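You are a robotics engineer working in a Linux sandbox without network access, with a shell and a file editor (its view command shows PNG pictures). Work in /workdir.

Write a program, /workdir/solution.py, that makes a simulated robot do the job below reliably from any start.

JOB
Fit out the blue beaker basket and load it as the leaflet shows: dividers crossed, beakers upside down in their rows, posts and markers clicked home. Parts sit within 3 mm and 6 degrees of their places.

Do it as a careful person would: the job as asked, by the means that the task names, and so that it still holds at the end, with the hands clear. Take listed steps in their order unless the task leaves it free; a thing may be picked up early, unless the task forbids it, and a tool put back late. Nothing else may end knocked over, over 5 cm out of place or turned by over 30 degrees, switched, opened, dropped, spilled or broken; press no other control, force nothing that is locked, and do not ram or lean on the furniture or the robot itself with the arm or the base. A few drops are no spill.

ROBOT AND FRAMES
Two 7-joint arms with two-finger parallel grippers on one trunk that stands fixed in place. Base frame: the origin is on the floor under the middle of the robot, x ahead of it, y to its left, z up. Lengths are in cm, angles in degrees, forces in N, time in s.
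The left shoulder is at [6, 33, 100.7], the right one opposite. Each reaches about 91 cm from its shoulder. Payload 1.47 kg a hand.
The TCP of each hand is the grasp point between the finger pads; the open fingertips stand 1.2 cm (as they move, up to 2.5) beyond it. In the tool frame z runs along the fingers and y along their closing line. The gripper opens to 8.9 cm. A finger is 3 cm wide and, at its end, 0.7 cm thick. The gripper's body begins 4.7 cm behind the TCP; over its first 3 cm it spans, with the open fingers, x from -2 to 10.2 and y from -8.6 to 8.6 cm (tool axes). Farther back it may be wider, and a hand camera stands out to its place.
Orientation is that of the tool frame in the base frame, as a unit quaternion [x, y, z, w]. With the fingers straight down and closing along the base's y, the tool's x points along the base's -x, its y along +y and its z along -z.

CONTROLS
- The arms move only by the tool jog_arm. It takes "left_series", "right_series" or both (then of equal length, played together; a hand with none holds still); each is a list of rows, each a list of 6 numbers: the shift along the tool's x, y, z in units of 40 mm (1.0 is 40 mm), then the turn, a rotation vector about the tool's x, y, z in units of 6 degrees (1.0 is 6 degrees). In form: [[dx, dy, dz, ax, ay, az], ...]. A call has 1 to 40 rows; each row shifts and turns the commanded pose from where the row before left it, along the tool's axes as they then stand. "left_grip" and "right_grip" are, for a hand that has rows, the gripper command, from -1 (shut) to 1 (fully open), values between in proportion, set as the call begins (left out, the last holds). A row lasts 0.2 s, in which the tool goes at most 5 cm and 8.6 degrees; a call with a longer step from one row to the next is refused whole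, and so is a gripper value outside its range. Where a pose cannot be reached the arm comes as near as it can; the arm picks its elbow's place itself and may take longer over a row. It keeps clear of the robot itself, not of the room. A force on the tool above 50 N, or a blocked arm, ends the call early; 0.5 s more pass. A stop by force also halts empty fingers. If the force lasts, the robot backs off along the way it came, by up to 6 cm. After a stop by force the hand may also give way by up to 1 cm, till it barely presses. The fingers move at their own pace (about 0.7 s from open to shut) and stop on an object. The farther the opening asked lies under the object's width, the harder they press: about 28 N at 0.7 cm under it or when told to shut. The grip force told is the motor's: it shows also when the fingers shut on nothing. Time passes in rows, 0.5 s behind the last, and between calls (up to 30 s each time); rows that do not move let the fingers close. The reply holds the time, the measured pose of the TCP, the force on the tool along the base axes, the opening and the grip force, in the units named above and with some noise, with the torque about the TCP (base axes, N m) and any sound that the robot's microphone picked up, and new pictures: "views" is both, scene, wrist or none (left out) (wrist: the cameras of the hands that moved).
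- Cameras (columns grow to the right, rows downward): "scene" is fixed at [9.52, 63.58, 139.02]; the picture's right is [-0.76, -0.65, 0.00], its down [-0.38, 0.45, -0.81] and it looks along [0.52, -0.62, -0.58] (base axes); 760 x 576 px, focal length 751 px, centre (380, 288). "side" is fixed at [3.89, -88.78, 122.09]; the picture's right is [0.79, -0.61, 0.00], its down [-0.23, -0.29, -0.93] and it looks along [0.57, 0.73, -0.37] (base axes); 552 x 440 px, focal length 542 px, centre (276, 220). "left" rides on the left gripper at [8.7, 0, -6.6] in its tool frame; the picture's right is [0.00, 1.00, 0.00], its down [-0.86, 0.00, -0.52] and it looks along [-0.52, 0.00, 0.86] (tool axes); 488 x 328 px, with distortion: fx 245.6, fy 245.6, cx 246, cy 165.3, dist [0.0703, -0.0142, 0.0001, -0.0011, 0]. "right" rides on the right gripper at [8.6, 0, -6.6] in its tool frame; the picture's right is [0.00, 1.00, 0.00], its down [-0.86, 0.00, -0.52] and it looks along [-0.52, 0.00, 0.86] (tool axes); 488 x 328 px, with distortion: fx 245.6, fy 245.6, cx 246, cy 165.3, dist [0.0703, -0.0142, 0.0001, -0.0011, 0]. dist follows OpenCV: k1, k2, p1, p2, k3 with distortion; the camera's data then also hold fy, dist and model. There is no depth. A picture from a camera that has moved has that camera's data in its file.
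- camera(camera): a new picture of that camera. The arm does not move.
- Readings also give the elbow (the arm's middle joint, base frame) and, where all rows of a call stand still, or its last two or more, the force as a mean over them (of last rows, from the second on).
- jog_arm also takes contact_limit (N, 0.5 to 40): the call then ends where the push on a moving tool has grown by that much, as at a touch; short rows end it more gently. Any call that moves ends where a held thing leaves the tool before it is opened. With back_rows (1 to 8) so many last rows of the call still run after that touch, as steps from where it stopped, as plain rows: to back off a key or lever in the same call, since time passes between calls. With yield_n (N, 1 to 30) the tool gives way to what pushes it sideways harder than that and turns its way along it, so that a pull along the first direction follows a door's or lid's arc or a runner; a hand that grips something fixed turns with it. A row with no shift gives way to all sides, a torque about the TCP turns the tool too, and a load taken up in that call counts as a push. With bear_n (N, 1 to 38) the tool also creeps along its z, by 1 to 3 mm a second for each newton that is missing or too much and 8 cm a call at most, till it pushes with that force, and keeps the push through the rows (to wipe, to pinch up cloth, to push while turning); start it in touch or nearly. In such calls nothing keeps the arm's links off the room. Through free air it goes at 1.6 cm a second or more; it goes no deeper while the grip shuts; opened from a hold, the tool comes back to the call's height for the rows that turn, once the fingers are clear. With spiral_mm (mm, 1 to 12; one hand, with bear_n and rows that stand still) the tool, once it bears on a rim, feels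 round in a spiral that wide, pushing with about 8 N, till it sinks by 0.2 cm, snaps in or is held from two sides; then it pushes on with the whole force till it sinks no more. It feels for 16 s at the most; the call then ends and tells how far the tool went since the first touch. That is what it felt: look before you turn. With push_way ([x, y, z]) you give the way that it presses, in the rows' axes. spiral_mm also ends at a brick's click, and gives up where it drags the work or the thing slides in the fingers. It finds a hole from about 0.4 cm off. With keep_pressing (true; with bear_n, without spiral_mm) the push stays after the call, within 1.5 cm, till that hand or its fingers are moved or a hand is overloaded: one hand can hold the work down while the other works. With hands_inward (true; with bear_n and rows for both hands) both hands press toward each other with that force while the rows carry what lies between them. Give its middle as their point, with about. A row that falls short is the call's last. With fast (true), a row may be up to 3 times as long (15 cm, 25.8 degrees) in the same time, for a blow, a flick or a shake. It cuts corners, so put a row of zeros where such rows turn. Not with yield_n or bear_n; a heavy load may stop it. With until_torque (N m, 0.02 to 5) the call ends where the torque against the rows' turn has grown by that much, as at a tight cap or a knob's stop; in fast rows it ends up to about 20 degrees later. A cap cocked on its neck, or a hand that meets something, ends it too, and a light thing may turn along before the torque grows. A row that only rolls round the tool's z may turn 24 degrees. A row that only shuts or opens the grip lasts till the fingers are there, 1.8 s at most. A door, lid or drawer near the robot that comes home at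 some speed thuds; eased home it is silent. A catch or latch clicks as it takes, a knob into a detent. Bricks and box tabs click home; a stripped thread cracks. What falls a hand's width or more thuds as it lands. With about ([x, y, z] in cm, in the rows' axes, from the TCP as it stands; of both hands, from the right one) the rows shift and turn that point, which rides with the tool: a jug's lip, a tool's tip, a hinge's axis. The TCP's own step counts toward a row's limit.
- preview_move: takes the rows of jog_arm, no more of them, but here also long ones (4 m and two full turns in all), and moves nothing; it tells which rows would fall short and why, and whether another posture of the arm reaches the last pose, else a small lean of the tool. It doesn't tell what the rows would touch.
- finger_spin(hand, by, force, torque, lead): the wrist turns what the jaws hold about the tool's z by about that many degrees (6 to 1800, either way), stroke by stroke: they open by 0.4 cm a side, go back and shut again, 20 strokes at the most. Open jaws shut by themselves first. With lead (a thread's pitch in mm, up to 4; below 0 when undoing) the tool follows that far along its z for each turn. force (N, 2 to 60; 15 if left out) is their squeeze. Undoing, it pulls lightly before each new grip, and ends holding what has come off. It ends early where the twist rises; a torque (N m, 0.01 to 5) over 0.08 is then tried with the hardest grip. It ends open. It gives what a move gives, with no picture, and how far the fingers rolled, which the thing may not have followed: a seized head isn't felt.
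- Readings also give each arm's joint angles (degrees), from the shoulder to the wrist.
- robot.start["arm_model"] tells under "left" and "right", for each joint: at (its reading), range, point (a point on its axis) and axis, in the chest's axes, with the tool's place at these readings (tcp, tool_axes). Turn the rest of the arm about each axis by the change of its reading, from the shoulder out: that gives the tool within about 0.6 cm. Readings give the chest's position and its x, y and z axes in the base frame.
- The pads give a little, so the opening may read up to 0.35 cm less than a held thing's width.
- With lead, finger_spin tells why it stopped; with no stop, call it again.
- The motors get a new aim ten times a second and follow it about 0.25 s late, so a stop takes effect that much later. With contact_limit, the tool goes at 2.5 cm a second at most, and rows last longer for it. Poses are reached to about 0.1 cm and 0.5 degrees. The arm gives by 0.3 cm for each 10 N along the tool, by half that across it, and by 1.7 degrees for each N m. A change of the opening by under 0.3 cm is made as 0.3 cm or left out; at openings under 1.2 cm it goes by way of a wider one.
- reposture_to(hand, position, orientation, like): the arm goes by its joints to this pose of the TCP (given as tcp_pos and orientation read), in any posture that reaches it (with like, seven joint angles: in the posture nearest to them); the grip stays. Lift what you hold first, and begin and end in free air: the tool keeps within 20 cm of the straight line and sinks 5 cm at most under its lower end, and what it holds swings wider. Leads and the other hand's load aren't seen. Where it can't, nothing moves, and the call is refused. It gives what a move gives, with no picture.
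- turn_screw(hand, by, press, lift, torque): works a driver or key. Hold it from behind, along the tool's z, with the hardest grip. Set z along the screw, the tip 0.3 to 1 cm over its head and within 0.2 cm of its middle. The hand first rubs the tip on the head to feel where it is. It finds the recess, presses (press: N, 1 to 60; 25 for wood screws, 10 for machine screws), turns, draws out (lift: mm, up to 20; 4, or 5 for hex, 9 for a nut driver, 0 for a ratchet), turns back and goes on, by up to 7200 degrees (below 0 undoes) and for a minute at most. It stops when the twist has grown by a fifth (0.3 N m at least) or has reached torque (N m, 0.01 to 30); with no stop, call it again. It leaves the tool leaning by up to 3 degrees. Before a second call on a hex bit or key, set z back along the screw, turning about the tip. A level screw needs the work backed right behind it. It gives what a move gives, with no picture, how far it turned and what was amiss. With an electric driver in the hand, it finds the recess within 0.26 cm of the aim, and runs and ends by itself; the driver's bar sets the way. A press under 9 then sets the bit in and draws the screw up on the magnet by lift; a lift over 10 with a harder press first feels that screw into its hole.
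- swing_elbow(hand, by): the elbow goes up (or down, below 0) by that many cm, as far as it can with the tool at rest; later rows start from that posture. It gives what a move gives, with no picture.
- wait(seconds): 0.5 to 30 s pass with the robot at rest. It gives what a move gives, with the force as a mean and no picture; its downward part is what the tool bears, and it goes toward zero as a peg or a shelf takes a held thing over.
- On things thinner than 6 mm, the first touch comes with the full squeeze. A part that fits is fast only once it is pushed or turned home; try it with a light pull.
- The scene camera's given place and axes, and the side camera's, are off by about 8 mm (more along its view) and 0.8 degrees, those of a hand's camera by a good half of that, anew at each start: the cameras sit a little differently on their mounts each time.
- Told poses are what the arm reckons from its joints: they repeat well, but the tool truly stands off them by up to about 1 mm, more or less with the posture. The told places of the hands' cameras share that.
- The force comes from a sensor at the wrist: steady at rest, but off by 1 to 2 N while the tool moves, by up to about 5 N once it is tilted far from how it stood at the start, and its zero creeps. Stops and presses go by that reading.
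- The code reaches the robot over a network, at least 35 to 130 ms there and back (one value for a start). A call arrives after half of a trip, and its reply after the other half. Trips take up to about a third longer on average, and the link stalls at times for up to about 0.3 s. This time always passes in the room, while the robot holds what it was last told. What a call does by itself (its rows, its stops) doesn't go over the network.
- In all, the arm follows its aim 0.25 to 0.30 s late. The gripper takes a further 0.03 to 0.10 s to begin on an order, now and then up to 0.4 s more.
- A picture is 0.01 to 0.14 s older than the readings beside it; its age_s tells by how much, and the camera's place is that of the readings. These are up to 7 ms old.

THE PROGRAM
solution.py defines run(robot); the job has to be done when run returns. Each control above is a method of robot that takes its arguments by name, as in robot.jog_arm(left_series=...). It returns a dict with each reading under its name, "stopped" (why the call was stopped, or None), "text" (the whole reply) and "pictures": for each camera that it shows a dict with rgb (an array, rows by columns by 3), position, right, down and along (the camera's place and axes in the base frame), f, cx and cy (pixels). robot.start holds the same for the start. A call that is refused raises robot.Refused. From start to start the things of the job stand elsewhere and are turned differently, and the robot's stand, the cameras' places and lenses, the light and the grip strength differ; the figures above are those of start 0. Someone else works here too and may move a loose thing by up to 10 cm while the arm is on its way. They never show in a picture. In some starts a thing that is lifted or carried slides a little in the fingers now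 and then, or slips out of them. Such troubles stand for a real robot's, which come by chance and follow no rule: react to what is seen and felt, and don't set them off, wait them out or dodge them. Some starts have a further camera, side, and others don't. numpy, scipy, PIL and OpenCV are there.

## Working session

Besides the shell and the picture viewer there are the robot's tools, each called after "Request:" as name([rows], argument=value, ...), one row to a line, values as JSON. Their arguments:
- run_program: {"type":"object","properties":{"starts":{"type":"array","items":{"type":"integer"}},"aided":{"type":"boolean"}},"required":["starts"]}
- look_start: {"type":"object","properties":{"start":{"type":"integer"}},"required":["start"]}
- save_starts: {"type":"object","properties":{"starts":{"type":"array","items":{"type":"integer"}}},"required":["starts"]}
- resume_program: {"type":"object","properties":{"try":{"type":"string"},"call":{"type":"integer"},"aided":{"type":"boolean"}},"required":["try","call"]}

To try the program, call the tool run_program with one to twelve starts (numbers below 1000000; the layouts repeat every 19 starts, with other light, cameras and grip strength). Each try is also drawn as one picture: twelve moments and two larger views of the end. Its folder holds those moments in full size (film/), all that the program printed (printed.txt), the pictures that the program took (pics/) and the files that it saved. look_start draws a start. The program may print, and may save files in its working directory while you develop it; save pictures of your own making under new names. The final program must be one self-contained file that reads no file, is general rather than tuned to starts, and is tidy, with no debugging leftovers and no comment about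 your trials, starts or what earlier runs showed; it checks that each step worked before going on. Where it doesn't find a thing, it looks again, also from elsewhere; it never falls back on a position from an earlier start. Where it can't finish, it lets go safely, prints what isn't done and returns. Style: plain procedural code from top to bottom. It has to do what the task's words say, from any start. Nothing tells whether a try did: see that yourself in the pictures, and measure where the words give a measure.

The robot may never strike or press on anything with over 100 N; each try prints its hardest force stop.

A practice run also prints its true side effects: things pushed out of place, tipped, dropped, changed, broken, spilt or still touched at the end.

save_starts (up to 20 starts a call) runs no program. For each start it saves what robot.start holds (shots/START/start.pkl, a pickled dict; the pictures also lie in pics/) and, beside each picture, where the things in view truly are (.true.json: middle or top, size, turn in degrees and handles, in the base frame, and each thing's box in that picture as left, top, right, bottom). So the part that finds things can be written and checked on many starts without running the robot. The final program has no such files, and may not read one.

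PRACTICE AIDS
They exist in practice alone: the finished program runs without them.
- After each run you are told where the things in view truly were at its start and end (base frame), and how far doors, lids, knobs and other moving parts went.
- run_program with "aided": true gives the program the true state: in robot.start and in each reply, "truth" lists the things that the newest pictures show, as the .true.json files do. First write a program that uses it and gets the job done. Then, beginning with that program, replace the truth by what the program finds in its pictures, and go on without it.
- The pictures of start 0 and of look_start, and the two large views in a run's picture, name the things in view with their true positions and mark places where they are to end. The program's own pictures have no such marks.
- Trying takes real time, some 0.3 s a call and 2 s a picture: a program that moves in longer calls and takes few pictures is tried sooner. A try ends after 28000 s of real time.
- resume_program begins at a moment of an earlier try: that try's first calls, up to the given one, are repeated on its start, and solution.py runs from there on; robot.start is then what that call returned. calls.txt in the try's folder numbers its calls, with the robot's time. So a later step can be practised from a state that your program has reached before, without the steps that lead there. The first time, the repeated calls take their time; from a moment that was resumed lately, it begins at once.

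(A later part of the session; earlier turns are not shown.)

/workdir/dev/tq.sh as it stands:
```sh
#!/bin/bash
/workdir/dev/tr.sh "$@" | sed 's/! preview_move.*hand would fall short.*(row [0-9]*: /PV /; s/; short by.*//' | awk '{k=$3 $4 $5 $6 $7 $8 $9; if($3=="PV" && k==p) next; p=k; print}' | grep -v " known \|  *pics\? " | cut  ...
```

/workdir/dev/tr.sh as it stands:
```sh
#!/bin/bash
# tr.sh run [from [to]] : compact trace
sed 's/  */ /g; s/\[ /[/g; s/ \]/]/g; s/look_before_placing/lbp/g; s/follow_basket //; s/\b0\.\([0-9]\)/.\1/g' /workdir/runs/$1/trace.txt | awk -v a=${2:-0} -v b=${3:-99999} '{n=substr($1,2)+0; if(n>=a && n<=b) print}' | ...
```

```bash
cd /workdir; for s in 134 135 136 137 138 139; do echo "== $s"; dev/tq.sh 039_start$s | grep -E "STAGED|TROUBLE|SAY|SHOVE|TAKE|PASS|!|REFUSED" | cut -c1-150; done
```

```text
== 134
[43 70s] TAKE white divider right tilt 0->0 yaw -75->-90 w .3 cost 1.2(.0) from [41.7 -38.5 77.3] to [61.1 0. 74.5]
[58 120s] STAGED DROP white divider [41.6 -38.6 86.2]
[58 120s] TROUBLE put lost
[58 120s] SAY white divider: lost
[130 268s] TAKE white divider left tilt 43->43 yaw 105->105 w 5.4 cost 5.4(1.3) from [42.9 -36.1 78.2] to relay
[142 310s] TROUBLE take the fingers didn't close on it alone
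[142 310s] SAY white divider: the fingers didn't close on it alone
[182 398s] TAKE white divider right tilt 42->42 yaw -74->-74 w 5.4 cost 5.7(1.3) from [42.7 -36.2 78.1] to relay
[192 432s] TROUBLE take the fingers didn't close on it alone
[192 432s] SAY white divider: the fingers didn't close on it alone
[261 551s] SHOVE ('right', np.float64(3.8), array([38.97, -21.56, 79.97]), array([40.91, -28.49, 79.97]), 0)
[268 583s] TROUBLE shove pushed along to free its end
[268 583s] SAY white divider: pushed along to free its end
[306 666s] TAKE white divider right tilt 0->0 yaw -74->-90 w .3 cost 1.5(.0) from [48.7 -34.7 77.4] to [61.2 0. 74.5]
[320 693s] STAGED DROP white divider [48.7 -34.8 81.5]
[320 693s] TROUBLE put lost
[320 693s] SAY white divider: lost
[364 786s] TAKE white divider right tilt 42->42 yaw 112->112 w 5.4 cost 3.5(.8) from [44.2 -41.7 77.9] to relay
[373 811s] PASS False (np.float64(.0), array([-10.18, .65, 2.7]), array([-0. , 0. , 3.75]))
[404 866s] TAKE white divider right tilt 0->0 yaw -74->-90 w .3 cost 1.2(.0) from [48.6 -34.6 77.5] to [53.1 -0. 74.5]
[445 928s] TAKE yellow divider right tilt 3->0 yaw -75->1 w .3 cost .6(.0) from [44.9 -35.7 77.8] to [57.2 -4. 74.5]
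[471 975s] TAKE yellow divider right tilt 0->0 yaw -74->1 w .3 cost .6(.0) from [52.5 -33.6 77.4] to [57.2 3.6 74.5]
== 135
[43 67s] TAKE white divider right tilt 0->0 yaw -90->-90 w .3 cost 1.2(.0) from [52.1 -31.8 77.4] to [61.1 5.1 74.5]
[58 114s] STAGED DROP white divider [52.2 -31.9 86.3]
[58 114s] TROUBLE put lost
[58 114s] SAY white divider: lost
[99 196s] TAKE white divider right tilt 0->0 yaw -90->-90 w .3 cost .8(.0) from [52.1 -31.9 77.7] to [61.1 5.1 74.5]
[112 224s] ! jog_arm {'stopped': 'the held thing left the tool'}
[112 224s] TROUBLE put lost
[112 224s] SAY white divider: lost
[143 276s] TAKE white divider right tilt 0->0 yaw -91->-90 w .3 cost 1.2(.0) from [44.1 -31.9 77.4] to [61.1 5.1 74.5]
[159 311s] STAGED DROP white divider [44.1 -31.9 86.1]
[159 311s] TROUBLE put lost
[159 311s] SAY white divider: lost
[190 364s] TAKE white divider right tilt 0->0 yaw -91->-90 w .3 cost 1.2(.0) from [44.2 -31.8 77.3] to [61.1 5. 74.5]
[218 407s] TAKE white divider right tilt 0->0 yaw -90->-90 w .3 cost 2.1(.9) from [53.5 -27. 77.4] to [53.1 5.1 74.5]
[246 444s] TAKE yellow divider right tilt 0->0 yaw -90->0 w .3 cost .7(.0) from [56.2 -31.9 77.4] to [57.2 1.3 74.5]
[273 488s] TAKE yellow divider right tilt 0->0 yaw -90->0 w .3 cost .8(.0) from [48.1 -31.8 77.4] to [57.2 9.1 74.5]
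[289 506s] ! jog_arm {'stopped': 'the held thing left the tool', 'heard': 'thud'}
[289 506s] TROUBLE put lost
[289 506s] SAY yellow divider: lost
[333 598s] TAKE yellow divider right tilt 56->0 yaw -90->0 w .3 cost 5.3(.9) from [49.1 -32.6 76.3] to [57.3 9.1 74.5]
[355 629s] ! jog_arm {'stopped': 'the held thing left the tool', 'heard': 'thud'}
[355 629s] TROUBLE put lost
[355 629s] SAY yellow divider: lost
[402 727s] TAKE yellow divider right tilt 8->8 yaw -60->-60 w 5.4 cost 2.4(1.3) from [45.1 -17.6 75.9] to relay
[411 746s] PASS False (np.float64(.7), array([-3.39, -1.35, 2.7]), array([.46, 0. , 3.67]))
== 136
[43 65s] TAKE white divider right tilt 0->0 yaw -81->-90 w .3 cost 1.1(.0) from [43.3 -25.7 77.3] to [56.1 5. 74.5]
[58 114s] STAGED DROP white divider [43.4 -25.7 86.2]
[58 114s] TROUBLE put lost
[58 114s] SAY white divider: lost
[88 165s] TAKE white divider right tilt 0->0 yaw -81->-90 w .3 cost 1.1(.0) from [35.5 -27.1 77.3] to [56.1 5. 74.5]
[104 199s] STAGED DROP white divider [35.6 -27.1 86.2]
[104 199s] TROUBLE put lost
[104 199s] SAY white divider: lost
[200 406s] TAKE white divider left tilt 42->42 yaw 98->98 w 5.4 cost 3.7(1.3) from [37.4 -26.6 78.2] to relay
[206 436s] ! jog_arm {'left hand out of reach, approached as far as the arm can': 'row 2 (row 2: the arm would meet the other arm
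[206 436s] TROUBLE take fell short
[206 436s] SAY white divider: fell short
[300 651s] SHOVE ('right', np.float64(4.0), array([40.02, -41.58, 80.06]), array([38.98, -34.46, 80.06]), 0)
[307 682s] TROUBLE shove pushed along to free its end
[307 682s] SAY white divider: pushed along to free its end
[351 776s] TAKE white divider right tilt 0->0 yaw -82->-90 w .3 cost 1.2(.0) from [43.6 -25.8 77.5] to [56.1 5. 74.5]
[379 819s] TAKE white divider left tilt 42->42 yaw 92->92 w 5.4 cost 3.5(.8) from [36.7 -21.2 77.9] to relay
[392 842s] PASS False (np.float64(.0), array([10. , .72, 2.7]), array([-0. , 0. , 3.75]))
[424 896s] TAKE yellow divider right tilt 4->4 yaw -82->-82 w .3 cost 6.2(.3) from [39.7 -26.3 77.4] to relay
[437 922s] PASS False None
[437 922s] PASS True (np.float64(.9), array([0. , -0. , 1.96]), array([7.58, -.69, 2.7]))
[452 952s] PASS False (np.float64(.0), array([7.68, -.55, 2.7]), array([-0. , 0. , 3.75]))
[516 1048s] TROUBLE put not seated
[516 1048s] SAY yellow divider: not seated
[555 1116s] TAKE yellow divider right tilt 0->0 yaw 180->180 w .3 cost .6(.0) from [34.7 -27.3 77.4] to [52.1 .7 74.5]
[617 1195s] TROUBLE put not seated
[617 1195s] SAY yellow divider: not seated
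[656 1268s] TAKE yellow divider right tilt 0->0 yaw 179->180 w .3 cost .6(.0) from [34.5 -27.3 77.4] to [52.3 .9 74.5]
[718 1348s] TROUBLE put not seated
[718 1348s] SAY yellow divider: not seated
[769 1451s] TAKE yellow divider left tilt 7->7 yaw -3->-3 w .3 cost 6.2(.3) from [33.6 -27.5 78.4] to relay
[780 1482s] PASS False None
[780 1482s] PASS True (np.float64(.9), array([.18, -0. , 1.88]), array([-7. , .9, 2.7]))
[792 1504s] TROUBLE hand_over the other hand missed it
[792 1504s] SAY yellow divider: the other hand missed it
[797 1511s] ! jog_arm {'stopped': 'the force on the tool passed its limit at 64 N (the readings are from after the stop) (hand on the other arm)'}
[799 1514s] ! jog_arm {'heard': 'thud, thud'}
[850 1609s] TAKE yellow divider right tilt 0->0 yaw -82->-1 w .3 cost .6(.0) from [47.5 -25.2 77.4] to [52.1 1. 74.5]
[882 1668s] SAY yellow divider: not found
== 137
[43 65s] TAKE white divider right tilt 0->0 yaw -89->-90 w .3 cost 1.1(.0) from [43.1 -26.9 77.4] to [56.1 5.1 74.5]
[71 131s] TAKE white divider right tilt 0->0 yaw -89->-90 w .3 cost 1.1(.0) from [35.1 -27.1 77.3] to [48.1 5. 74.5]
[87 151s] ! jog_arm {'stopped': 'the held thing left the tool'}
[87 151s] TROUBLE put lost
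[87 151s] SAY white divider: lost
[138 260s] TAKE white divider right tilt 6->4 yaw -89->-90 w .3 cost .3(.0) from [46.2 2.2 79.4] to [48.2 5.1 74.5]
[165 312s] TAKE yellow divider right tilt 0->0 yaw -89->0 w .3 cost .6(.0) from [47.2 -26.9 77.3] to [52.1 1.1 74.5]
[183 341s] STAGED DROP yellow divider [47.1 -26.8 86.2]
[183 341s] TROUBLE put lost
[183 341s] SAY yellow divider: lost
[215 404s] TAKE yellow divider right tilt 0->0 yaw -89->0 w .3 cost .6(.0) from [47.1 -26.7 77.3] to [52.2 1. 74.5]
[231 426s] STAGED DROP yellow divider [47. -26.6 86.3]
[231 426s] TROUBLE put lost
[231 426s] SAY yellow divider: lost
[263 488s] TAKE yellow divider right tilt 0->0 yaw -89->1 w .3 cost .6(.0) from [47. -26.3 77.3] to [52.2 1. 74.5]
[287 523s] TAKE yellow divider right tilt 0->0 yaw -89->1 w .3 cost .7(.0) from [39. -27. 77.3] to [52.1 9. 74.5]
== 138
[43 65s] TAKE white divider right tilt 0->0 yaw -75->-89 w .3 cost 1.2(.0) from [49.9 -45.1 77.4] to [59.6 -9.5 74.5]
[71 134s] TAKE white divider right tilt 0->0 yaw -75->-89 w .3 cost 1.3(.0) from [42.1 -47.3 77.4] to [51.6 -9.7 74.5]
[88 153s] STAGED DROP white divider [42.1 -47.3 86.]
[88 153s] TROUBLE put lost
[88 153s] SAY white divider: lost
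[118 208s] TAKE white divider right tilt 0->0 yaw -76->-89 w .3 cost 1.3(.0) from [42.1 -47.1 77.4] to [51.7 -9.5 74.5]
[145 256s] ! jog_arm {'right hand out of reach, approached as far as the arm can': 'row 7 (row 7: the arm would meet the other arm
[160 280s] ! jog_arm {'right hand out of reach, approached as far as the arm can': 'row 7 (row 7: the arm would meet the other arm
[182 300s] TAKE yellow divider right tilt 0->0 yaw 104->-178 w .3 cost .7(.0) from [53.7 -44.2 77.4] to [55.8 -14.1 74.5]
[201 333s] STAGED DROP yellow divider [53.5 -44.4 86.1]
[201 333s] TROUBLE put lost
[201 333s] SAY yellow divider: lost
[234 400s] TAKE yellow divider right tilt 0->0 yaw 104->-177 w .3 cost .7(.0) from [53.4 -44.2 77.4] to [56. -14.5 74.5]
[267 450s] TAKE yellow divider right tilt 0->0 yaw 104->-178 w .3 cost .6(.0) from [45.7 -46.3 77.4] to [55.6 -6.5 74.5]
== 139
[43 69s] TAKE white divider right tilt 0->0 yaw -86->-90 w .3 cost 1.2(.0) from [46.1 -37. 77.4] to [57.2 .8 74.5]
[71 136s] TAKE white divider right tilt 0->0 yaw -86->-90 w .3 cost 1.3(.0) from [38.1 -37.8 77.3] to [49.2 .9 74.5]
[88 154s] STAGED DROP white divider [39.6 -33. 86.2]
[88 154s] TROUBLE put lost
[88 154s] SAY white divider: lost
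[118 207s] TAKE white divider right tilt 0->0 yaw -86->-90 w .3 cost 1.6(.9) from [38.5 -36.7 77.2] to [49.3 .9 74.5]
[132 232s] STAGED DROP white divider [38.4 -36.8 81.2]
[132 232s] TROUBLE put the held thing left the tool
[132 232s] SAY white divider: the held thing left the tool
[170 294s] TAKE white divider right tilt 0->0 yaw -86->-90 w .3 cost 1.3(.0) from [38.1 -36.9 77.3] to [49.3 1. 74.5]
[198 339s] TAKE yellow divider right tilt 0->0 yaw -86->0 w .3 cost .6(.0) from [50.1 -36.8 77.3] to [53.2 -3.1 74.5]
[226 384s] TAKE yellow divider right tilt 0->0 yaw -86->0 w .3 cost .7(.0) from [42.1 -37.4 77.3] to [53.3 4.7 74.5]
```

```bash
cd /workdir; dev/tr.sh 039_start136 | grep -v "fit basket\|glide lead" | awk '{n=substr($1,2)+0; if(n>=104 && n<=424) print}' | grep -E "yellow|openings|settled|WORK" | cut -c1-150 | head -80; sed -n 140,297p src/d_find.py
```

```text
[135 254s] known yellow divider q .86 b .98 [47.6 -25.1 77.4] T [-.04 -.04 .08] tilt 0/0
[135 254s] known yellow divider q .86 b .98 [47.6 -25.1 77.4] T [-.04 -.04 .08] tilt 0/0
[135 254s] known yellow divider q .43 b .39 [39.9 -26.3 77.4] T [.2 .01 .07] tilt 3/0
[135 254s] known yellow divider q .28 b .34 [39.1 -21.1 77.4] T [-.36 5.17 .06] tilt 0/0
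[135 254s] FORGET check_known yellow divider [39.5 -26.4 77.4]
[135 254s] upright yellow divider 1
[146 285s] openings -4.66 [-.73 -.11 -.67]
[146 285s] openings 10.71 [.73 .11 .67]
[146 285s] settled [37.45 -26.55 78.09] [.73 .11 .67] T [-.15 -.05 -.01] tilt 50/48
[146 285s] fallen yellow divider pics [24, 25, 26, 20, 21, 22, 23] near [39.5 -26.4 77.4] 22
[157 316s] fallen yellow divider pics [30, 31, 32, 24, 25, 26] near [40. -26.2 77.5] 15.4
[169 343s] fallen yellow divider pics [33, 34, 35, 24, 25, 26] near [40.1 -28.5 83.2] 15.4
[189 373s] known yellow divider q .88 b .99 [47.5 -25.1 77.4] T [-.05 -.05 .08] tilt 0/0
[189 373s] known yellow divider q .88 b .99 [47.5 -25.1 77.4] T [-.05 -.05 .08] tilt 0/0
[189 373s] upright yellow divider 1
[189 373s] fallen yellow divider pics [24, 25, 26, 20, 21, 22, 23, 36, 37, 38, 39, 40] near [39.5 -26.4 77.4] 200
[200 406s] fallen yellow divider pics [41, 42, 43, 24, 25, 26] near [39.7 -26.4 77.2] 15.4
[200 406s] WORK white divider 3
[237 496s] known yellow divider q .81 b .97 [47.6 -25.2 77.4] T [-.03 -.12 .09] tilt 0/0
[237 496s] known yellow divider q .81 b .97 [47.6 -25.2 77.4] T [-.03 -.12 .09] tilt 0/0
[237 496s] upright yellow divider 1
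[237 496s] fallen yellow divider pics [48, 49, 50, 44, 45, 46, 47] near [39.5 -26.4 77.4] 22
[248 526s] fallen yellow divider pics [51, 52, 53, 48, 49, 50] near [40.5 -26. 77.9] 15.4
[259 552s] fallen yellow divider pics [54, 55, 56, 48, 49, 50] near [39.6 -30.5 82.1] 15.4
[270 582s] openings -4.58 [-.73 -.11 -.67]
[270 582s] openings 10.57 [.73 .11 .67]
[270 582s] settled [37.45 -26.57 78.17] [.73 .11 .67] T [-.15 -.07 .07] tilt 50/48
[289 615s] known yellow divider q .85 b .98 [47.5 -25.2 77.4] T [-.05 -.08 .13] tilt 0/0
[289 615s] known yellow divider q .85 b .98 [47.5 -25.2 77.4] T [-.05 -.08 .13] tilt 0/0
[289 615s] upright yellow divider 1
[289 615s] fallen yellow divider pics [48, 49, 50, 44, 45, 46, 47, 60, 61, 62, 63, 64] near [39.5 -26.4 77.4] 200
[300 651s] fallen yellow divider pics [65, 66, 67, 48, 49, 50] near [39.7 -26.3 77.7] 15.4
[300 651s] openings -.51 [-.14 -.02 -.99]
[300 651s] openings -.82 [.14 .02 .99]
[300 651s] settled [39.4 -26.05 77.85] [-.14 -.02 -.99] T [-.3 .25 .55] tilt 3/172
[300 651s] WORK white divider 4
[334 732s] known yellow divider q .88 b .98 [47.6 -25.2 77.4] T [-.03 -.07 .12] tilt 0/0
[334 732s] known yellow divider q .88 b .98 [47.6 -25.2 77.4] T [-.03 -.07 .12] tilt 0/0
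[334 732s] known yellow divider q .58 b .60 [39.7 -26.3 77.4] T [-0. -.03 .13] tilt 3/175
[334 732s] known yellow divider q .58 b .60 [39.7 -26.3 77.4] T [-0. -.03 .13] tilt 3/175
[351 776s] openings -5.62 [-.75 -.02 -.67]
[351 776s] openings 12.31 [.75 .02 .67]
[351 776s] settled [36.67 -21.23 77.89] [.75 .02 .67] T [-.13 -.03 .09] tilt 50/48
[351 776s] WORK white divider 5
[379 819s] WORK white divider 1
[424 896s] WORK yellow divider 1
[424 896s] TAKE yellow divider right tilt 4->4 yaw -82->-82 w .3 cost 6.2(.3) from [39.7 -26.3 77.4] to relay
def rate_pixels(job, kind, picture):
    """Rate each pixel of a picture by how well it suits a kind of part; lower where a known thing explains it."""
    rows, columns = picture["rgb"].shape[:2]
    pixels = np.stack(np.meshgrid(np.arange(1.0, columns, 3), np.arange(1.0, rows, 3)), -1)
    lens = np.c_[np.diag(np.r_[picture["focal"], 0])[:, :2], np.r_[picture["centre"], 1]]
    flat = cv2.undistortPoints(pixels.reshape(-1, 1, 2), lens, np.array(picture["dist"], float))[:, 0]
    rays, eye = np.c_[flat, np.ones(len(flat))] @ picture["pose"][:3, :3].T, picture["pose"][:3, 3]
    ends = eye + rays * (job["level"] - eye[2]) / np.minimum(rays[:, 2:], -0.1)

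    def spread(mask):
        mask = cv2.dilate(mask.reshape(pixels.shape[:2]).astype(np.float32), np.ones((2, 2)))
        return cv2.resize(mask, (columns, rows))

    off_table = spread(gaps(ends - (0, 0, 1), [job["table"]]) > 0)
    explained = np.maximum(likeness("table", picture["rgb"]), off_table)
    for known in {thing["kind"] for thing in job["things"]} - set(SCENERY):
        covered = hidden(ends, {**picture, "own": []}, [thing for thing in job["things"] if thing["kind"] == known])
        explained = np.maximum(explained, spread(covered) * likeness(known, picture["rgb"]))
    picture["rating"] = np.dstack([likeness(kind, picture["rgb"]) * (1 - 0.6 * explained)] * 3).astype(np.float32)


def rate_space(job, pictures, near, radius):
    """A grid of points over the table, and for each how well the pictures that show it agree on a high rating.
    Points that are far from `near` count for less, and those inside known things count against."""
    axes = np.arange(-1.5, TABLE_DEPTH + 2, VOXEL), np.arange(-TABLE_LENGTH - 1.5, 2, VOXEL), np.arange(-0.9, 19, VOXEL)
    grid = apply(job["table"]["pose"], np.stack(np.meshgrid(*axes, indexing="ij"), -1))
    points = grid.reshape(-1, 3)
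    nearness = 1 / (1 + (np.linalg.norm(points[:, :2] - near[:2], axis=1) / radius) ** 6)
    close = np.flatnonzero(nearness > 0.1)
    ratings = np.array([colours_at(picture, points[close], "rating")[:, 0] for picture in pictures])
    likely = (ratings > 0.5).sum(0) > 1
    shown = np.array([np.isfinite(rating[likely]) & ~hidden(points[close[likely]], picture, job["things"])
                      for rating, picture in zip(ratings, pictures)])
    votes = np.zeros(len(points))
    votes[close[likely]] = ((np.nansum(ratings[:, likely] * shown, 0) + 0.3) / (shown.sum(0) + 1)) ** 2
    votes[close[gaps(points[close], job["things"], 0.1) < -0.35]] = -1
    return grid, (votes * nearness).reshape(grid.shape[:-1])


def jostle(poses, centre, count, distance, angle, chance):
    """Some poses, and for each several more that are shifted and turned a little about the part's middle."""
    steps = nudge(chance.normal(size=(count * len(poses), 6)) * np.r_[[distance] * 3, angle])
    return np.r_[poses, np.repeat(poses, count, 0) @ shift(*centre) @ steps @ shift(*-centre)]


def best_of_each_spot(poses, centre, scores, each, count):
    """The best poses, but only a few of those that put the part's middle at about the same spot."""
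    order = np.argsort(-scores)
    cells = np.round(apply_each(poses[order], centre[None])[:, 0] / 2.5)
    spots = np.unique(cells, axis=0, return_inverse=True)[1].ravel()
    by_spot = np.argsort(spots, kind="stable")
    rank = np.empty(len(spots), int)
    rank[by_spot] = np.arange(len(spots)) - np.searchsorted(spots[by_spot], spots[by_spot])
    return poses[order[rank < each][:count]]


def search_fallen(job, kind, pictures, near, radius):
    """Look for a part that may lie in any way: first where its colour fills enough space, then where its
    outline shows. Gives the candidates, each with a mark, the best first."""
    model, chance = new_thing(kind, None), job["chance"]
    body, centre = body_points(model, 40), middle(model)
    angles = np.array((12.0, 3.0, 3.0) if kind in DIVIDERS else (9.0, 9.0, 0.0))
    for picture in pictures:
        rate_pixels(job, kind, picture)
    grid, votes = rate_space(job, pictures, near, radius)
    to_grid = np.diag([1 / VOXEL] * 3 + [1]) @ inverse(shift(*grid[0, 0, 0]) @ turn("z", heading(job["table"]["pose"])))

    def filling(poses):
        cells = np.clip(np.round(apply_each(to_grid @ poses, body)).astype(int), 0, np.array(votes.shape) - 1)
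        return votes[cells[..., 0], cells[..., 1], cells[..., 2]].mean(1)

    weights = np.maximum(votes, 1e-3).ravel() ** 3
    poses = np.tile(np.eye(4), (60000, 1, 1))
    poses[:, :3, :3] = Rotation.random(len(poses), chance).as_matrix()
    poses[:, :3, 3] = (chance.choice(grid.reshape(-1, 3), len(poses), p=weights / weights.sum())
                       - np.einsum("nij,nj->ni", poses[:, :3, :3], chance.choice(body, len(poses))))
    for size in (2.0, 1.3, 0.8):
        poses = best_of_each_spot(poses, centre, filling(poses), 60, 3000)
        poses = jostle(poses, centre, 10, 0.5 * size, angles * size, chance)
    poses = best_of_each_spot(poses, centre, filling(poses), 150, 3000)
    for probe, each, count in ((0.6, 15, 120), (0.45, 10, 70), (0.3, 6, 40), (0.25, 3, 0)):
        scores = evidence(model, poses, pictures, job["things"], probe) * np.clip(filling(poses) + 0.3, 0, 0.8)
        poses = best_of_each_spot(poses, centre, scores, each, count or 8)
        poses = jostle(poses, centre, 12, 0.7 * probe, angles * probe * 1.5, chance) if count else poses
    tries = []
    for pose, flip in itertools.product(poses, (np.eye(4), upside_down(kind))):
        thing = new_thing(kind, pose @ flip)
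        frame = thing["pose"] @ shift(*centre)
        match = fit(thing, pictures, job["things"], np.r_[1, 1, 1, angles], (6, 4, 3, 2, 2), frame)
        if gaps(apply(thing["pose"], body), job["things"]).min() > -0.5:
            tries.append((match * body_likeness(thing, pictures, job["things"], "rating"), thing))
    return sorted(tries, key=lambda pair: -pair[0])


def slots_shown(divider, pictures, things):
    """How clearly some pictures show a divider's slots where its pose has them; below 0 if they show none."""
    heights = (3.6, 4.2, 4.8) if divider["kind"] == "white divider" else (0.6, 1.2, 1.8)
    spots = np.array(list(itertools.product((-GROOVE, GROOVE), (-0.25, 0.25), heights)))
    lines = apply(divider["pose"], spots[:, None] + np.outer((-0.75, 0.75, -0.3, -0.15, 0, 0.15, 0.3), (1, 0, 0)))
    total = 0.0
    for picture in pictures:
        seen = colours_at(picture, lines)
        shown = ~hidden(lines.reshape(-1, 3), picture, things + [divider]).reshape(len(lines), -1).any(1)
        ridge = np.minimum(contrast(seen[:, 2:], seen[:, :1]), contrast(seen[:, 2:], seen[:, 1:2])).max(1)
        total += (np.sqrt(ridge) - 0.3)[shown & np.isfinite(seen).all((1, 2))].sum()
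    return total


def hole_shown(marker, picture, things):
    """Above 0 if the marker's end that faces a camera is dark in its middle, or plain, just as its pose has it."""
    facing = unit(apply(inverse(marker["pose"]), picture["pose"][:3, 3]) - middle(marker))[2]
    circle = np.array([(np.cos(angle), np.sin(angle), 0) for angle in np.arange(12) * np.pi / 6])
    points = apply(marker["pose"], np.r_[0.2 * circle, 0.68 * circle] + (0, 0, HEIGHT[marker["kind"]] * (facing > 0)))
    seen = colours_at(picture, points).mean(1)
    if not np.isfinite(seen).all() or hidden(points, picture, things).any():
        return 0.0
    darkness = np.clip(1 - np.median(seen[:12]) / np.median(seen[12:]), 0.08, 0.45)
    return (0.16 - darkness) * np.sign(facing) * np.clip(4 * abs(facing) - 0.4, 0, 1)


def marker_mark(marker, pose, pictures, things):
    """How well some close pictures, each by itself, show a marker turned as in a pose."""
    marks = []
    for picture in pictures:
        trial = {**marker, "pose": pose}
        match = fit(trial, [picture], things, (0.15, 0.15, 0.1, 0, 0, 0), (4, 2))
        marks.append(match + hole_shown(trial, picture, things))
    return np.mean(marks)


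def settle(thing, pictures, things):
    """The outline of a divider or a marker leaves open which way it lies: its openings tell that. A marker may stand
    on either end, lie in any direction or, less likely, be propped up on something."""
    if thing["kind"] in DIVIDERS:
        poses = [thing["pose"], thing["pose"] @ upside_down(thing["kind"])]
        thing["pose"] = max(poses, key=lambda pose: slots_shown({**thing, "pose": pose}, pictures, things))
    elif thing["kind"] in MARKERS:
        ways = [(0, 0), (180, 0), *itertools.product((90,), range(0, 360, 15)),
                *itertools.product((25, 55, 125, 155), range(0, 360, 30))]
        poses = [shift(*position(thing)) @ turn("z", yaw) @ turn("y", tip) @ shift(*-middle(thing))
                 for tip, yaw in ways]
        propped = np.array([tip % 90 > 0 for tip, _ in ways])
        best = np.argmax([marker_mark(thing, pose, pictures, things) for pose in poses] - 0.06 * propped)
        thing["pose"] = poses[best]
        fit(thing, pictures, things, (0.3, 0.3, 0.3, 8 * propped[best], 8 * propped[best], 3), (4, 3, 2))


def rest_on_table(job, thing, pictures):
    """Its shadow can make a part seem sunk into the table: fit it again at the height where it rests on the top."""
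    sunk = job["level"] - apply(thing["pose"], part_skin(thing["kind"]))[:, 2].min()
    if sunk > 0.15:
        thing["pose"] = raised(thing["pose"], sunk)
        fit(thing, pictures, job["things"], (0.5, 0.5, 0, 0, 0, 3), (6, 4, 3, 2))


def showing(thing, pictures, things, least):
    """The pictures that show more than some samples of a thing's outline."""
    return [picture for picture in pictures if len(outline(thing, picture, things)[0]) > least]
```

```bash
cd /workdir; dev/tr.sh 039_start136 | awk '{n=substr($1,2)+0; if(n>=718 && n<=800) print}' | grep -v " known " | cut -c1-190 | head -70; cat src/b_move.py
```

```text
[718 1348s] glide lead r 7 STOP err [.07 .07 1.93] F [.1 -.1 -.6] w .28
[718 1348s] SEAT False off [.11 .08 2.73] F [.1 -.1 -.6] []
[718 1348s] TROUBLE put not seated
[718 1348s] SAY yellow divider: not seated
[725 1359s] glide lead r 3 STOP err [-.07 .09 1.21] F [-.2 -.2 -1.4] w .28
[727 1361s] FORGET recover yellow divider [34.3 -27.2 77.5]
[747 1401s] pics look_again [144, 145, 146, 147]
[747 1401s] fit basket q .81 [.08 .16 0. 0. 0. -.35] T [-.06 -.06 -.02] tilt 0/0
[747 1401s] fit basket q .81 [-0. -0. 0. 0. 0. -0.] T [-.06 -.06 -.02] tilt 0/0
[758 1424s] pics look_around [148, 149, 150]
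[758 1424s] upright yellow divider 1
[758 1424s] fallen yellow divider pics [148, 149, 150, 144, 145, 146, 147] near [34.3 -27.2 77.5] 22
[758 1424s] .60 [33.7 -27.2 77.4] [-.15 -.03 .99] T [-.06 -.05 .08] tilt 172/9
[758 1424s] .60 [33.7 -27.1 77.4] [.15 .03 -.99] T [-.07 -.05 .1] tilt 172/171
[758 1424s] .59 [33.7 -27.1 77.4] [.15 .03 -.99] T [-.07 -.05 .1] tilt 172/171
[769 1451s] pics look_around [151, 152, 153]
[769 1451s] fallen yellow divider pics [151, 152, 153, 148, 149, 150] near [33.7 -27.2 77.4] 15.4
[769 1451s] .62 [33.8 -27.2 77.4] [.14 .02 -.99] T [-.05 -.06 .12] tilt 172/172
[769 1451s] .62 [33.8 -27.2 77.4] [-.14 -.02 .99] T [-.04 -.06 .1] tilt 172/8
[769 1451s] .60 [33.8 -27.2 77.4] [-.14 -.02 .99] T [-.04 -.06 .1] tilt 172/8
[769 1451s] openings 9.68 [.14 .02 -.99]
[769 1451s] openings 1.49 [-.14 -.02 .99]
[769 1451s] settled [33.75 -27.16 77.42] [.14 .02 -.99] T [-.05 -.06 .12] tilt 172/172
[769 1451s] fit rest_on_table yellow divider q .44 [-.12 -.3 0. -0. -0. -1.46] T [-.17 -.36 1.05] tilt 172/172
[769 1451s] WORK yellow divider 4
[769 1451s] TAKE yellow divider left tilt 7->7 yaw -3->-3 w .3 cost 6.2(.3) from [33.6 -27.5 78.4] to relay
[777 1474s] pic 154 left take
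[777 1474s] fit take yellow divider q .78 [.01 .27 0. -.32 -0. 1.22] T [-.16 -.08 1.05] tilt 172/172
[779 1480s] grip l .28 25.5
[780 1482s] PASS False None
[780 1482s] PASS True (np.float64(.9), array([.18, -0. , 1.88]), array([-7. , .9, 2.7]))
[788 1497s] pic 155 left hand_over
[789 1497s] pic 156 right hand_over
[789 1497s] fit measure_in_hand yellow divider q .48 [.03 .02 -.25 -.16 -.18 -.05] T [-.26 .52 .6] tilt 134/133
[789 1497s] fit measure_in_hand yellow divider q .53 [.01 -.01 0. .03 .11 -.03] T [-1.88 -.44 -.33] tilt 134/134
[790 1501s] glide hand_over r 4 STOP err [-.11 -.39 .57] F [.2 -.1 -.3] w 6.72
[792 1504s] TROUBLE hand_over the other hand missed it
[792 1504s] SAY yellow divider: the other hand missed it
[793 1506s] glide give_up_hold l err [-.02 .18 -.48] F [.1 -.4 .8] w .28
[797 1511s] ! jog_arm {'stopped': 'the force on the tool passed its limit at 64 N (the readings are from after the stop) (hand on the other arm)'}
[797 1511s] glide follow l STOP err [.13 -.78 9.64] F [-1.1 3.4 3.2] w .33
[797 1511s] travel carry left n the other arm); the commanded pose is now the measured one [33.69 -27.51 82.45]
[798 1512s] glide lead l 3 STOP err [.05 0. 12.69] F [-1.2 1.9 2.3] w .33
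[799 1514s] ! jog_arm {'heard': 'thud, thud'}
[800 1515s] FORGET recover yellow divider [32.9 -26.6 91.]

# ---------------------------------------------------------------- moving the arms

def note(job, reply):
    """Keep a reply's readings and whatever was heard, and let held things follow the hands."""
    job["readings"].update(reply)
    job["heard"] += " " + str(reply.get("heard", ""))
    for hand, thing in job["held"].items():
        if thing is not None:
            thing["pose"] = tool(job, hand) @ thing["in hand"]
    return reply


def tool(job, hand):
    pose = shift(*job["readings"][hand + "_tcp_pos"])
    pose[:3, :3] = Rotation.from_quat(job["readings"][hand + "_orientation"]).as_matrix()
    return pose


def opening(job, hand):
    return job["readings"][hand + "_width"]


def force(job, hand):
    return np.array(job["readings"][hand + "_ft_force"])


def rows_through(start, poses, step, angle):
    """Rows for jog_arm that lead straight from pose to pose."""
    rows = []
    for goal in poses:
        way = as_step(inverse(start) @ goal)
        count = max(1, int(np.ceil(max(np.linalg.norm(way[:3]) / step, np.linalg.norm(way[3:]) / angle))))
        for k in range(count):
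            along = Rotation.from_rotvec(-way[3:] * k / count, degrees=True).apply(way[:3] / count)
            rows.append(np.r_[along / 4, way[3:] / count / 6].tolist())
        start = goal
    return rows


def jog(job, hand, rows, **options):
    return note(job, job["robot"].jog_arm(**{hand + "_series": rows}, **options))


def glide(job, hand, poses, step=3.0, **options):
    """Lead the tool through some poses. Tells why it stopped short, or None."""
    rows = rows_through(job["aim"][hand], poses, step, 7.0)
    stopped = None
    while rows and not stopped:
        reply = jog(job, hand, rows[:40], **options)
        stopped = reply["stopped"] or ("fell short" if "short" in reply["text"] else None)
        rows = rows[40:]
    job["aim"][hand] = poses[-1]
    miss = as_step(inverse(poses[-1]) @ tool(job, hand))
    off_aim = np.linalg.norm(miss[:3]) > 0.3 or np.linalg.norm(miss[3:]) > 1.2
    if stopped or (off_aim and np.linalg.norm(force(job, hand)) < 4):
        job["aim"][hand] = tool(job, hand)
    return stopped


def set_fingers(job, hand, width):
    jog(job, hand, [[0.0] * 6], **{hand + "_grip": float(np.clip(2 * width / FULL_OPEN - 1, -1, 1))})
    return opening(job, hand)


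def in_reach(job, hand, poses):
    """Whether the arm, from its present posture, can follow a path."""
    rows = rows_through(job["aim"][hand], poses, 60.0, 60.0)
    try:
        return "fall short" not in job["robot"].preview_move(**{hand + "_series": rows})["text"]
    except job["robot"].Refused:
        return False


def arm_strain(job, hand, poses):
    """For each pose: how much the arm could still stretch, how far it is from being folded up, the wrist's
    bearing from the shoulder, and the hand's roll from the stop where its camera faces the shoulder."""
    poses = np.asarray(poses)
    axis = poses[:, :3, 2]
    arm = poses[:, :3, 3] - HAND_LENGTH * axis - job["shoulder"][hand]
    along = (arm * axis).sum(1)
    across = np.linalg.norm(arm - along[:, None] * axis, axis=1)
    span = np.hypot(across - WRIST_LINK, along)
    bearing = np.degrees(np.arctan2(arm[:, 1], arm[:, 0]))
    roll = (np.degrees(np.arctan2(-poses[:, 0, 1], poses[:, 1, 1])) - bearing) % 360
    return STRETCH - span, np.minimum(span - 15, np.hypot(arm[:, 0], arm[:, 1]) - 14), bearing, roll


def arm_cost(job, hand, poses):
    """A penalty for poses near the limits of the arm; infinite beyond them."""
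    stretch, fold, _, roll = arm_strain(job, hand, poses)
    to_stop = np.minimum(roll, 360 - roll)
    to_other_arm = np.linalg.norm(np.asarray(poses)[:, :2, 3] - job["shoulder"][other(hand)][:2], axis=1)
    cost = (0.15 * np.maximum(3 - stretch, 0) ** 2 + 0.02 * np.maximum(8 - fold, 0) ** 2
            + 0.004 * np.maximum(25 - to_stop, 0) ** 2 + 0.05 * np.maximum(27 - to_other_arm, 0) ** 2)
    return np.where((stretch < 0.3) | (fold < 0) | (to_stop < 7), np.inf, cost)


def present_roll(job, hand):
    wrist = job["readings"][hand + "_joint angles"][6]
    guess = 180 + wrist if hand == "left" else 180 - wrist
    roll = arm_strain(job, hand, [job["aim"][hand]])[3][0]
    return roll + 360 * round((guess - roll) / 360)


def keep_over_table(job, hand, path):
    """Draw a path in from the table's front edge, so that what the hand carries would stay on it if it fell."""
    thing, inward = job["held"][hand], job["table"]["pose"][:3, 0]
    insets = (apply_each(path @ thing["in hand"], middle(thing)[None])[:, 0] - job["table"]["pose"][:3, 3]) @ inward
    wanted = min(3.6 + HEIGHT[thing["kind"]] / 2, insets[[0, -1]].max() + 3)
    path[1:-1, :3, 3] += np.outer(np.maximum(wanted - insets, 0), inward)[1:-1]


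def keep_within_reach(job, hand, path):
    """Draw a path in toward the shoulder wherever the arm is too short for it."""
    stretch, _, bearing, _ = arm_strain(job, hand, path)
    outward = np.c_[np.cos(np.radians(bearing)), np.sin(np.radians(bearing))]
    path[:, :2, 3] -= np.where(stretch < 0.1, 0.6 - 1.3 * stretch, 0)[:, None] * outward


def slope_is_clear(low, high, points, things):
    """Whether a body has room on the way between two poses, or at least as much as at the lower one."""
    if np.allclose(low[:2, 3], high[:2, 3]):
        return True
    steps = np.outer(np.linspace(0, 1, 9), np.r_[high[:3, 3] - low[:3, 3], 0, 0, 0])
    room = clearances(nudge(steps) @ low, points, things)
    return room.min() > min(room[0] - 0.05, 1.0)


def routes(job, hand, start, goal, points, things, floor):
    """Ways up, across and down that keep the hand's points clear of the things, the lowest above `floor` and the
    straightest first. The hand rolls the way round that its wrist allows. Each is told by its poses across."""
    _, _, bearing, roll = arm_strain(job, hand, [start, goal])
    spin = roll[1] - present_roll(job, hand) + bearing[1] - bearing[0]
    tilts = [turn("z", -heading(pose)) @ shift(*-pose[:3, 3]) @ pose for pose in (start, goal)]
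    tilt = as_step(inverse(tilts[0]) @ tilts[1])
    distance = np.linalg.norm(goal[:2, 3] - start[:2, 3])
    count = int(max(distance / 16, abs(spin) / 50, np.linalg.norm(tilt) / 50)) + 1
    shares = np.linspace(0, 1, 9)
    timings = {0: shares, 2: 1 - (1 - shares) ** 2, 2.1: shares ** 2}
    bow = np.minimum(1, 4 * np.minimum(shares, 1 - shares))
    carrying = job["held"][hand] is not None
    choices = itertools.product(np.arange(0, 24, 1.0), (0, 5, -5, 10, 18), timings)
    for rise, back, timing in sorted(choices, key=lambda o: o[0] + (1.0 if carrying else 0.5) * abs(o[1]) + o[2]):
        ends = np.array([start[:3, 3], goal[:3, 3]])
        ends[:, 2] = np.maximum(ends[:, 2], floor + rise)
        across = nudge(np.outer(timings[timing], (0, 0, 0, 0, 0, spin))) @ turn("z", heading(start)) @ tilts[0]
        across = across @ nudge(np.outer(timings[timing], tilt))
        across[:, :3, 3] = ends[0] + shares[:, None] * (ends[1] - ends[0]) - np.outer(bow, (back, 0, 0))
        if carrying and distance > 5:
            keep_over_table(job, hand, across)
        keep_within_reach(job, hand, across)
        legs = np.array([as_step(step) for step in inverse(across[:-1]) @ across[1:]])
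        between = across[:-1, None] @ nudge(legs[:, None] * np.arange(count)[:, None] / count)
        path = np.r_[between.reshape(-1, 4, 4), across[-1:]]
        stretch, fold = arm_strain(job, hand, path)[:2]
        beyond_reach = min(stretch.min(), fold.min()) < min(0, stretch[0], fold[0])
        if beyond_reach or clearances(path, points[::12], things).min() < 0.2:
            continue
        room, along = clearances(path, points, things), np.linspace(0, 4, len(path))
        wanted = np.minimum(1.3, np.minimum(room[0] + along, room[-1] + along[::-1]) - 0.05)
        higher = clearances(raised(path[[0, -1]], 1.5), points, things)
        if (room < wanted).any() or (room[[0, -1]] <= np.clip(higher - 0.6, 0.2, 1.2)).any():
            continue
        if slope_is_clear(start, across[0], points, things) and slope_is_clear(goal, across[-1], points, things):
            plain = not back and not timing and distance < 5 and abs(spin) < 25 and np.linalg.norm(tilt) < 25
            yield list(across[::8 if plain else 1])


def load_points(job, hand):
    """The hand's points, with those of what it holds."""
    points = hand_skin(round(opening(job, hand), 1))
    thing = job["held"][hand]
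    if thing is not None:
        points = np.r_[points, apply(thing["in hand"], part_skin(thing["kind"]))]
    return points


def obstacles(job, hand):
    """What a hand has to keep clear of."""
    return without(job["things"], job["held"][hand]) + [hand_at(tool(job, other(hand)), opening(job, other(hand)))]


def way_out(job, hand, pose, points, things):
    """Where the hand is close to something, a pose with more room a short straight way off, best of all upward."""
    room = clearances([pose], points, things)[0]
    if room > 1.3:
        return pose
    angles = np.arange(12) * np.pi / 6
    ways = unit(np.array([(0, 0, 1)] + [(np.cos(angle), np.sin(angle), up) for up in (1, 0) for angle in angles]))
    poses = nudge(np.c_[ways, 0 * ways][:, None] * np.arange(1, 7)[:, None]) @ pose
    rooms = clearances(poses.reshape(-1, 4, 4), points, things, 1.5).reshape(len(ways), -1)
    stretch = arm_strain(job, hand, poses.reshape(-1, 4, 4))[0].reshape(rooms.shape)
    usable = np.minimum.accumulate((rooms > room - 0.05) & (stretch > 0.2), 1)
    rooms = np.maximum.accumulate(np.where(usable, rooms, room), 1)
    best = (rooms.sum(1) + ways[:, 2]).argmax()
    return poses[best, rooms[best].argmax()] if rooms[best].max() > room + 0.2 else pose


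def follow(job, hand, legs):
    """Go along the legs of a way through free air. Tells what went wrong, or None."""
    for leg in legs:
        stopped = glide(job, hand, leg)
        if stopped or np.linalg.norm(force(job, hand)) > 15:
            return stopped or "the hand met something"
    return None


def travel(job, hand, goal):
    """Take the hand to a pose by a clear way: above everything if it is empty, and low if it carries something,
    except for a divider, which can slide far down in the fingers. Tells what went wrong, or None."""
    start, points, things = job["aim"][hand], load_points(job, hand), obstacles(job, hand)
    far = np.linalg.norm(goal[:3, 3] - start[:3, 3]) > 3
    first, last = (way_out(job, hand, pose, points, things) if far else pose for pose in (start, goal))
    floors = [min(first[2, 3], last[2, 3])]
    if job["held"][hand] is None:
        hanging = max(pose[2, 3] - apply(pose, points)[:, 2].min() for pose in (start, goal))
        floors.insert(0, max(floors[0], job["level"] + TALLEST + hanging))
    elif job["held"][hand]["kind"] in DIVIDERS:
        floors.insert(0, max(first[2, 3], last[2, 3]))
    for floor in floors:
        for across in itertools.islice(routes(job, hand, first, last, points, things, floor), 0, 9, 3):
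            if in_reach(job, hand, [first, *across, last, goal]):
                legs = zip(([first], across[:1], across[1:], [last], [goal]),
                           (start, first, across[0], across[-1], last))
                return follow(job, hand, [leg for leg, before in legs if not np.allclose(leg[-1], before, atol=0.01)])
    return NO_WAY


def park_pose(job, hand, roll):
    side = 1 if hand == "left" else -1
    place = job["shoulder"][hand] + (27, 14 * side, 4)
    return shift(*place) @ pointing(np.degrees(np.arctan2(14 * side, 27)) + roll, 0)


def strayed(job, hand):
    """Whether an arm has left its plain posture, elbow up."""
    return abs(job["readings"][hand + "_joint angles"][2]) > 40


def park(job, hand, roll=None):
    """Draw a hand back to its own side. If its arm has strayed or is to have another roll, put that right."""
    present = float(np.clip(present_roll(job, hand), 35, 325))
    goal = park_pose(job, hand, present)
    stuck = np.linalg.norm(goal[:3, 3] - tool(job, hand)[:3, 3]) > 3 and travel(job, hand, goal)
    if not stuck and (roll or strayed(job, hand)):
        roll = roll or present
        goal = park_pose(job, hand, roll)
        like = [-27, -35, 0, 135, 0, 80, roll - 180 if hand == "left" else 180 - roll]
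        try:
            note(job, job["robot"].reposture_to(hand=hand, position=goal[:3, 3].tolist(), like=like,
                                                orientation=Rotation.from_matrix(goal[:3, :3]).as_quat().tolist()))
            job["aim"][hand] = tool(job, hand)
        except job["robot"].Refused:
            pass


def other(hand):
    return HANDS[1 - HANDS.index(hand)]


def go_and_face(job, hand, point, distance, yaw, pitch=0.0):
    """Aim the hand's camera at a point from about that direction. Tells whether it got there."""
    poses, costs = [], []
    for d_yaw, d_pitch, scale in itertools.product(range(-60, 61, 15), range(-20, 31, 10), (1.0, 0.85, 1.2)):
        pose = pointing(yaw + d_yaw, pitch + d_pitch)
        camera = pose @ job["mount"][hand]
        sight = camera[:3, 2] - 0.08 * camera[:3, 1]
        poses.append(shift(*(np.asarray(point) - scale * distance * sight - camera[:3, 3])) @ pose)
        costs.append((d_yaw / 30) ** 2 + (d_pitch / 15) ** 2 + 4 * abs(scale - 1))
    costs = costs + arm_cost(job, hand, poses)
    order = [k for k in np.argsort(costs) if np.isfinite(costs[k])]
    points = load_points(job, hand)
    clear = (k for k in order if clearances([poses[k]], points, obstacles(job, hand))[0] > 2.0)
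    return any(travel(job, hand, poses[k]) is None for k in itertools.islice(clear, 6))
```

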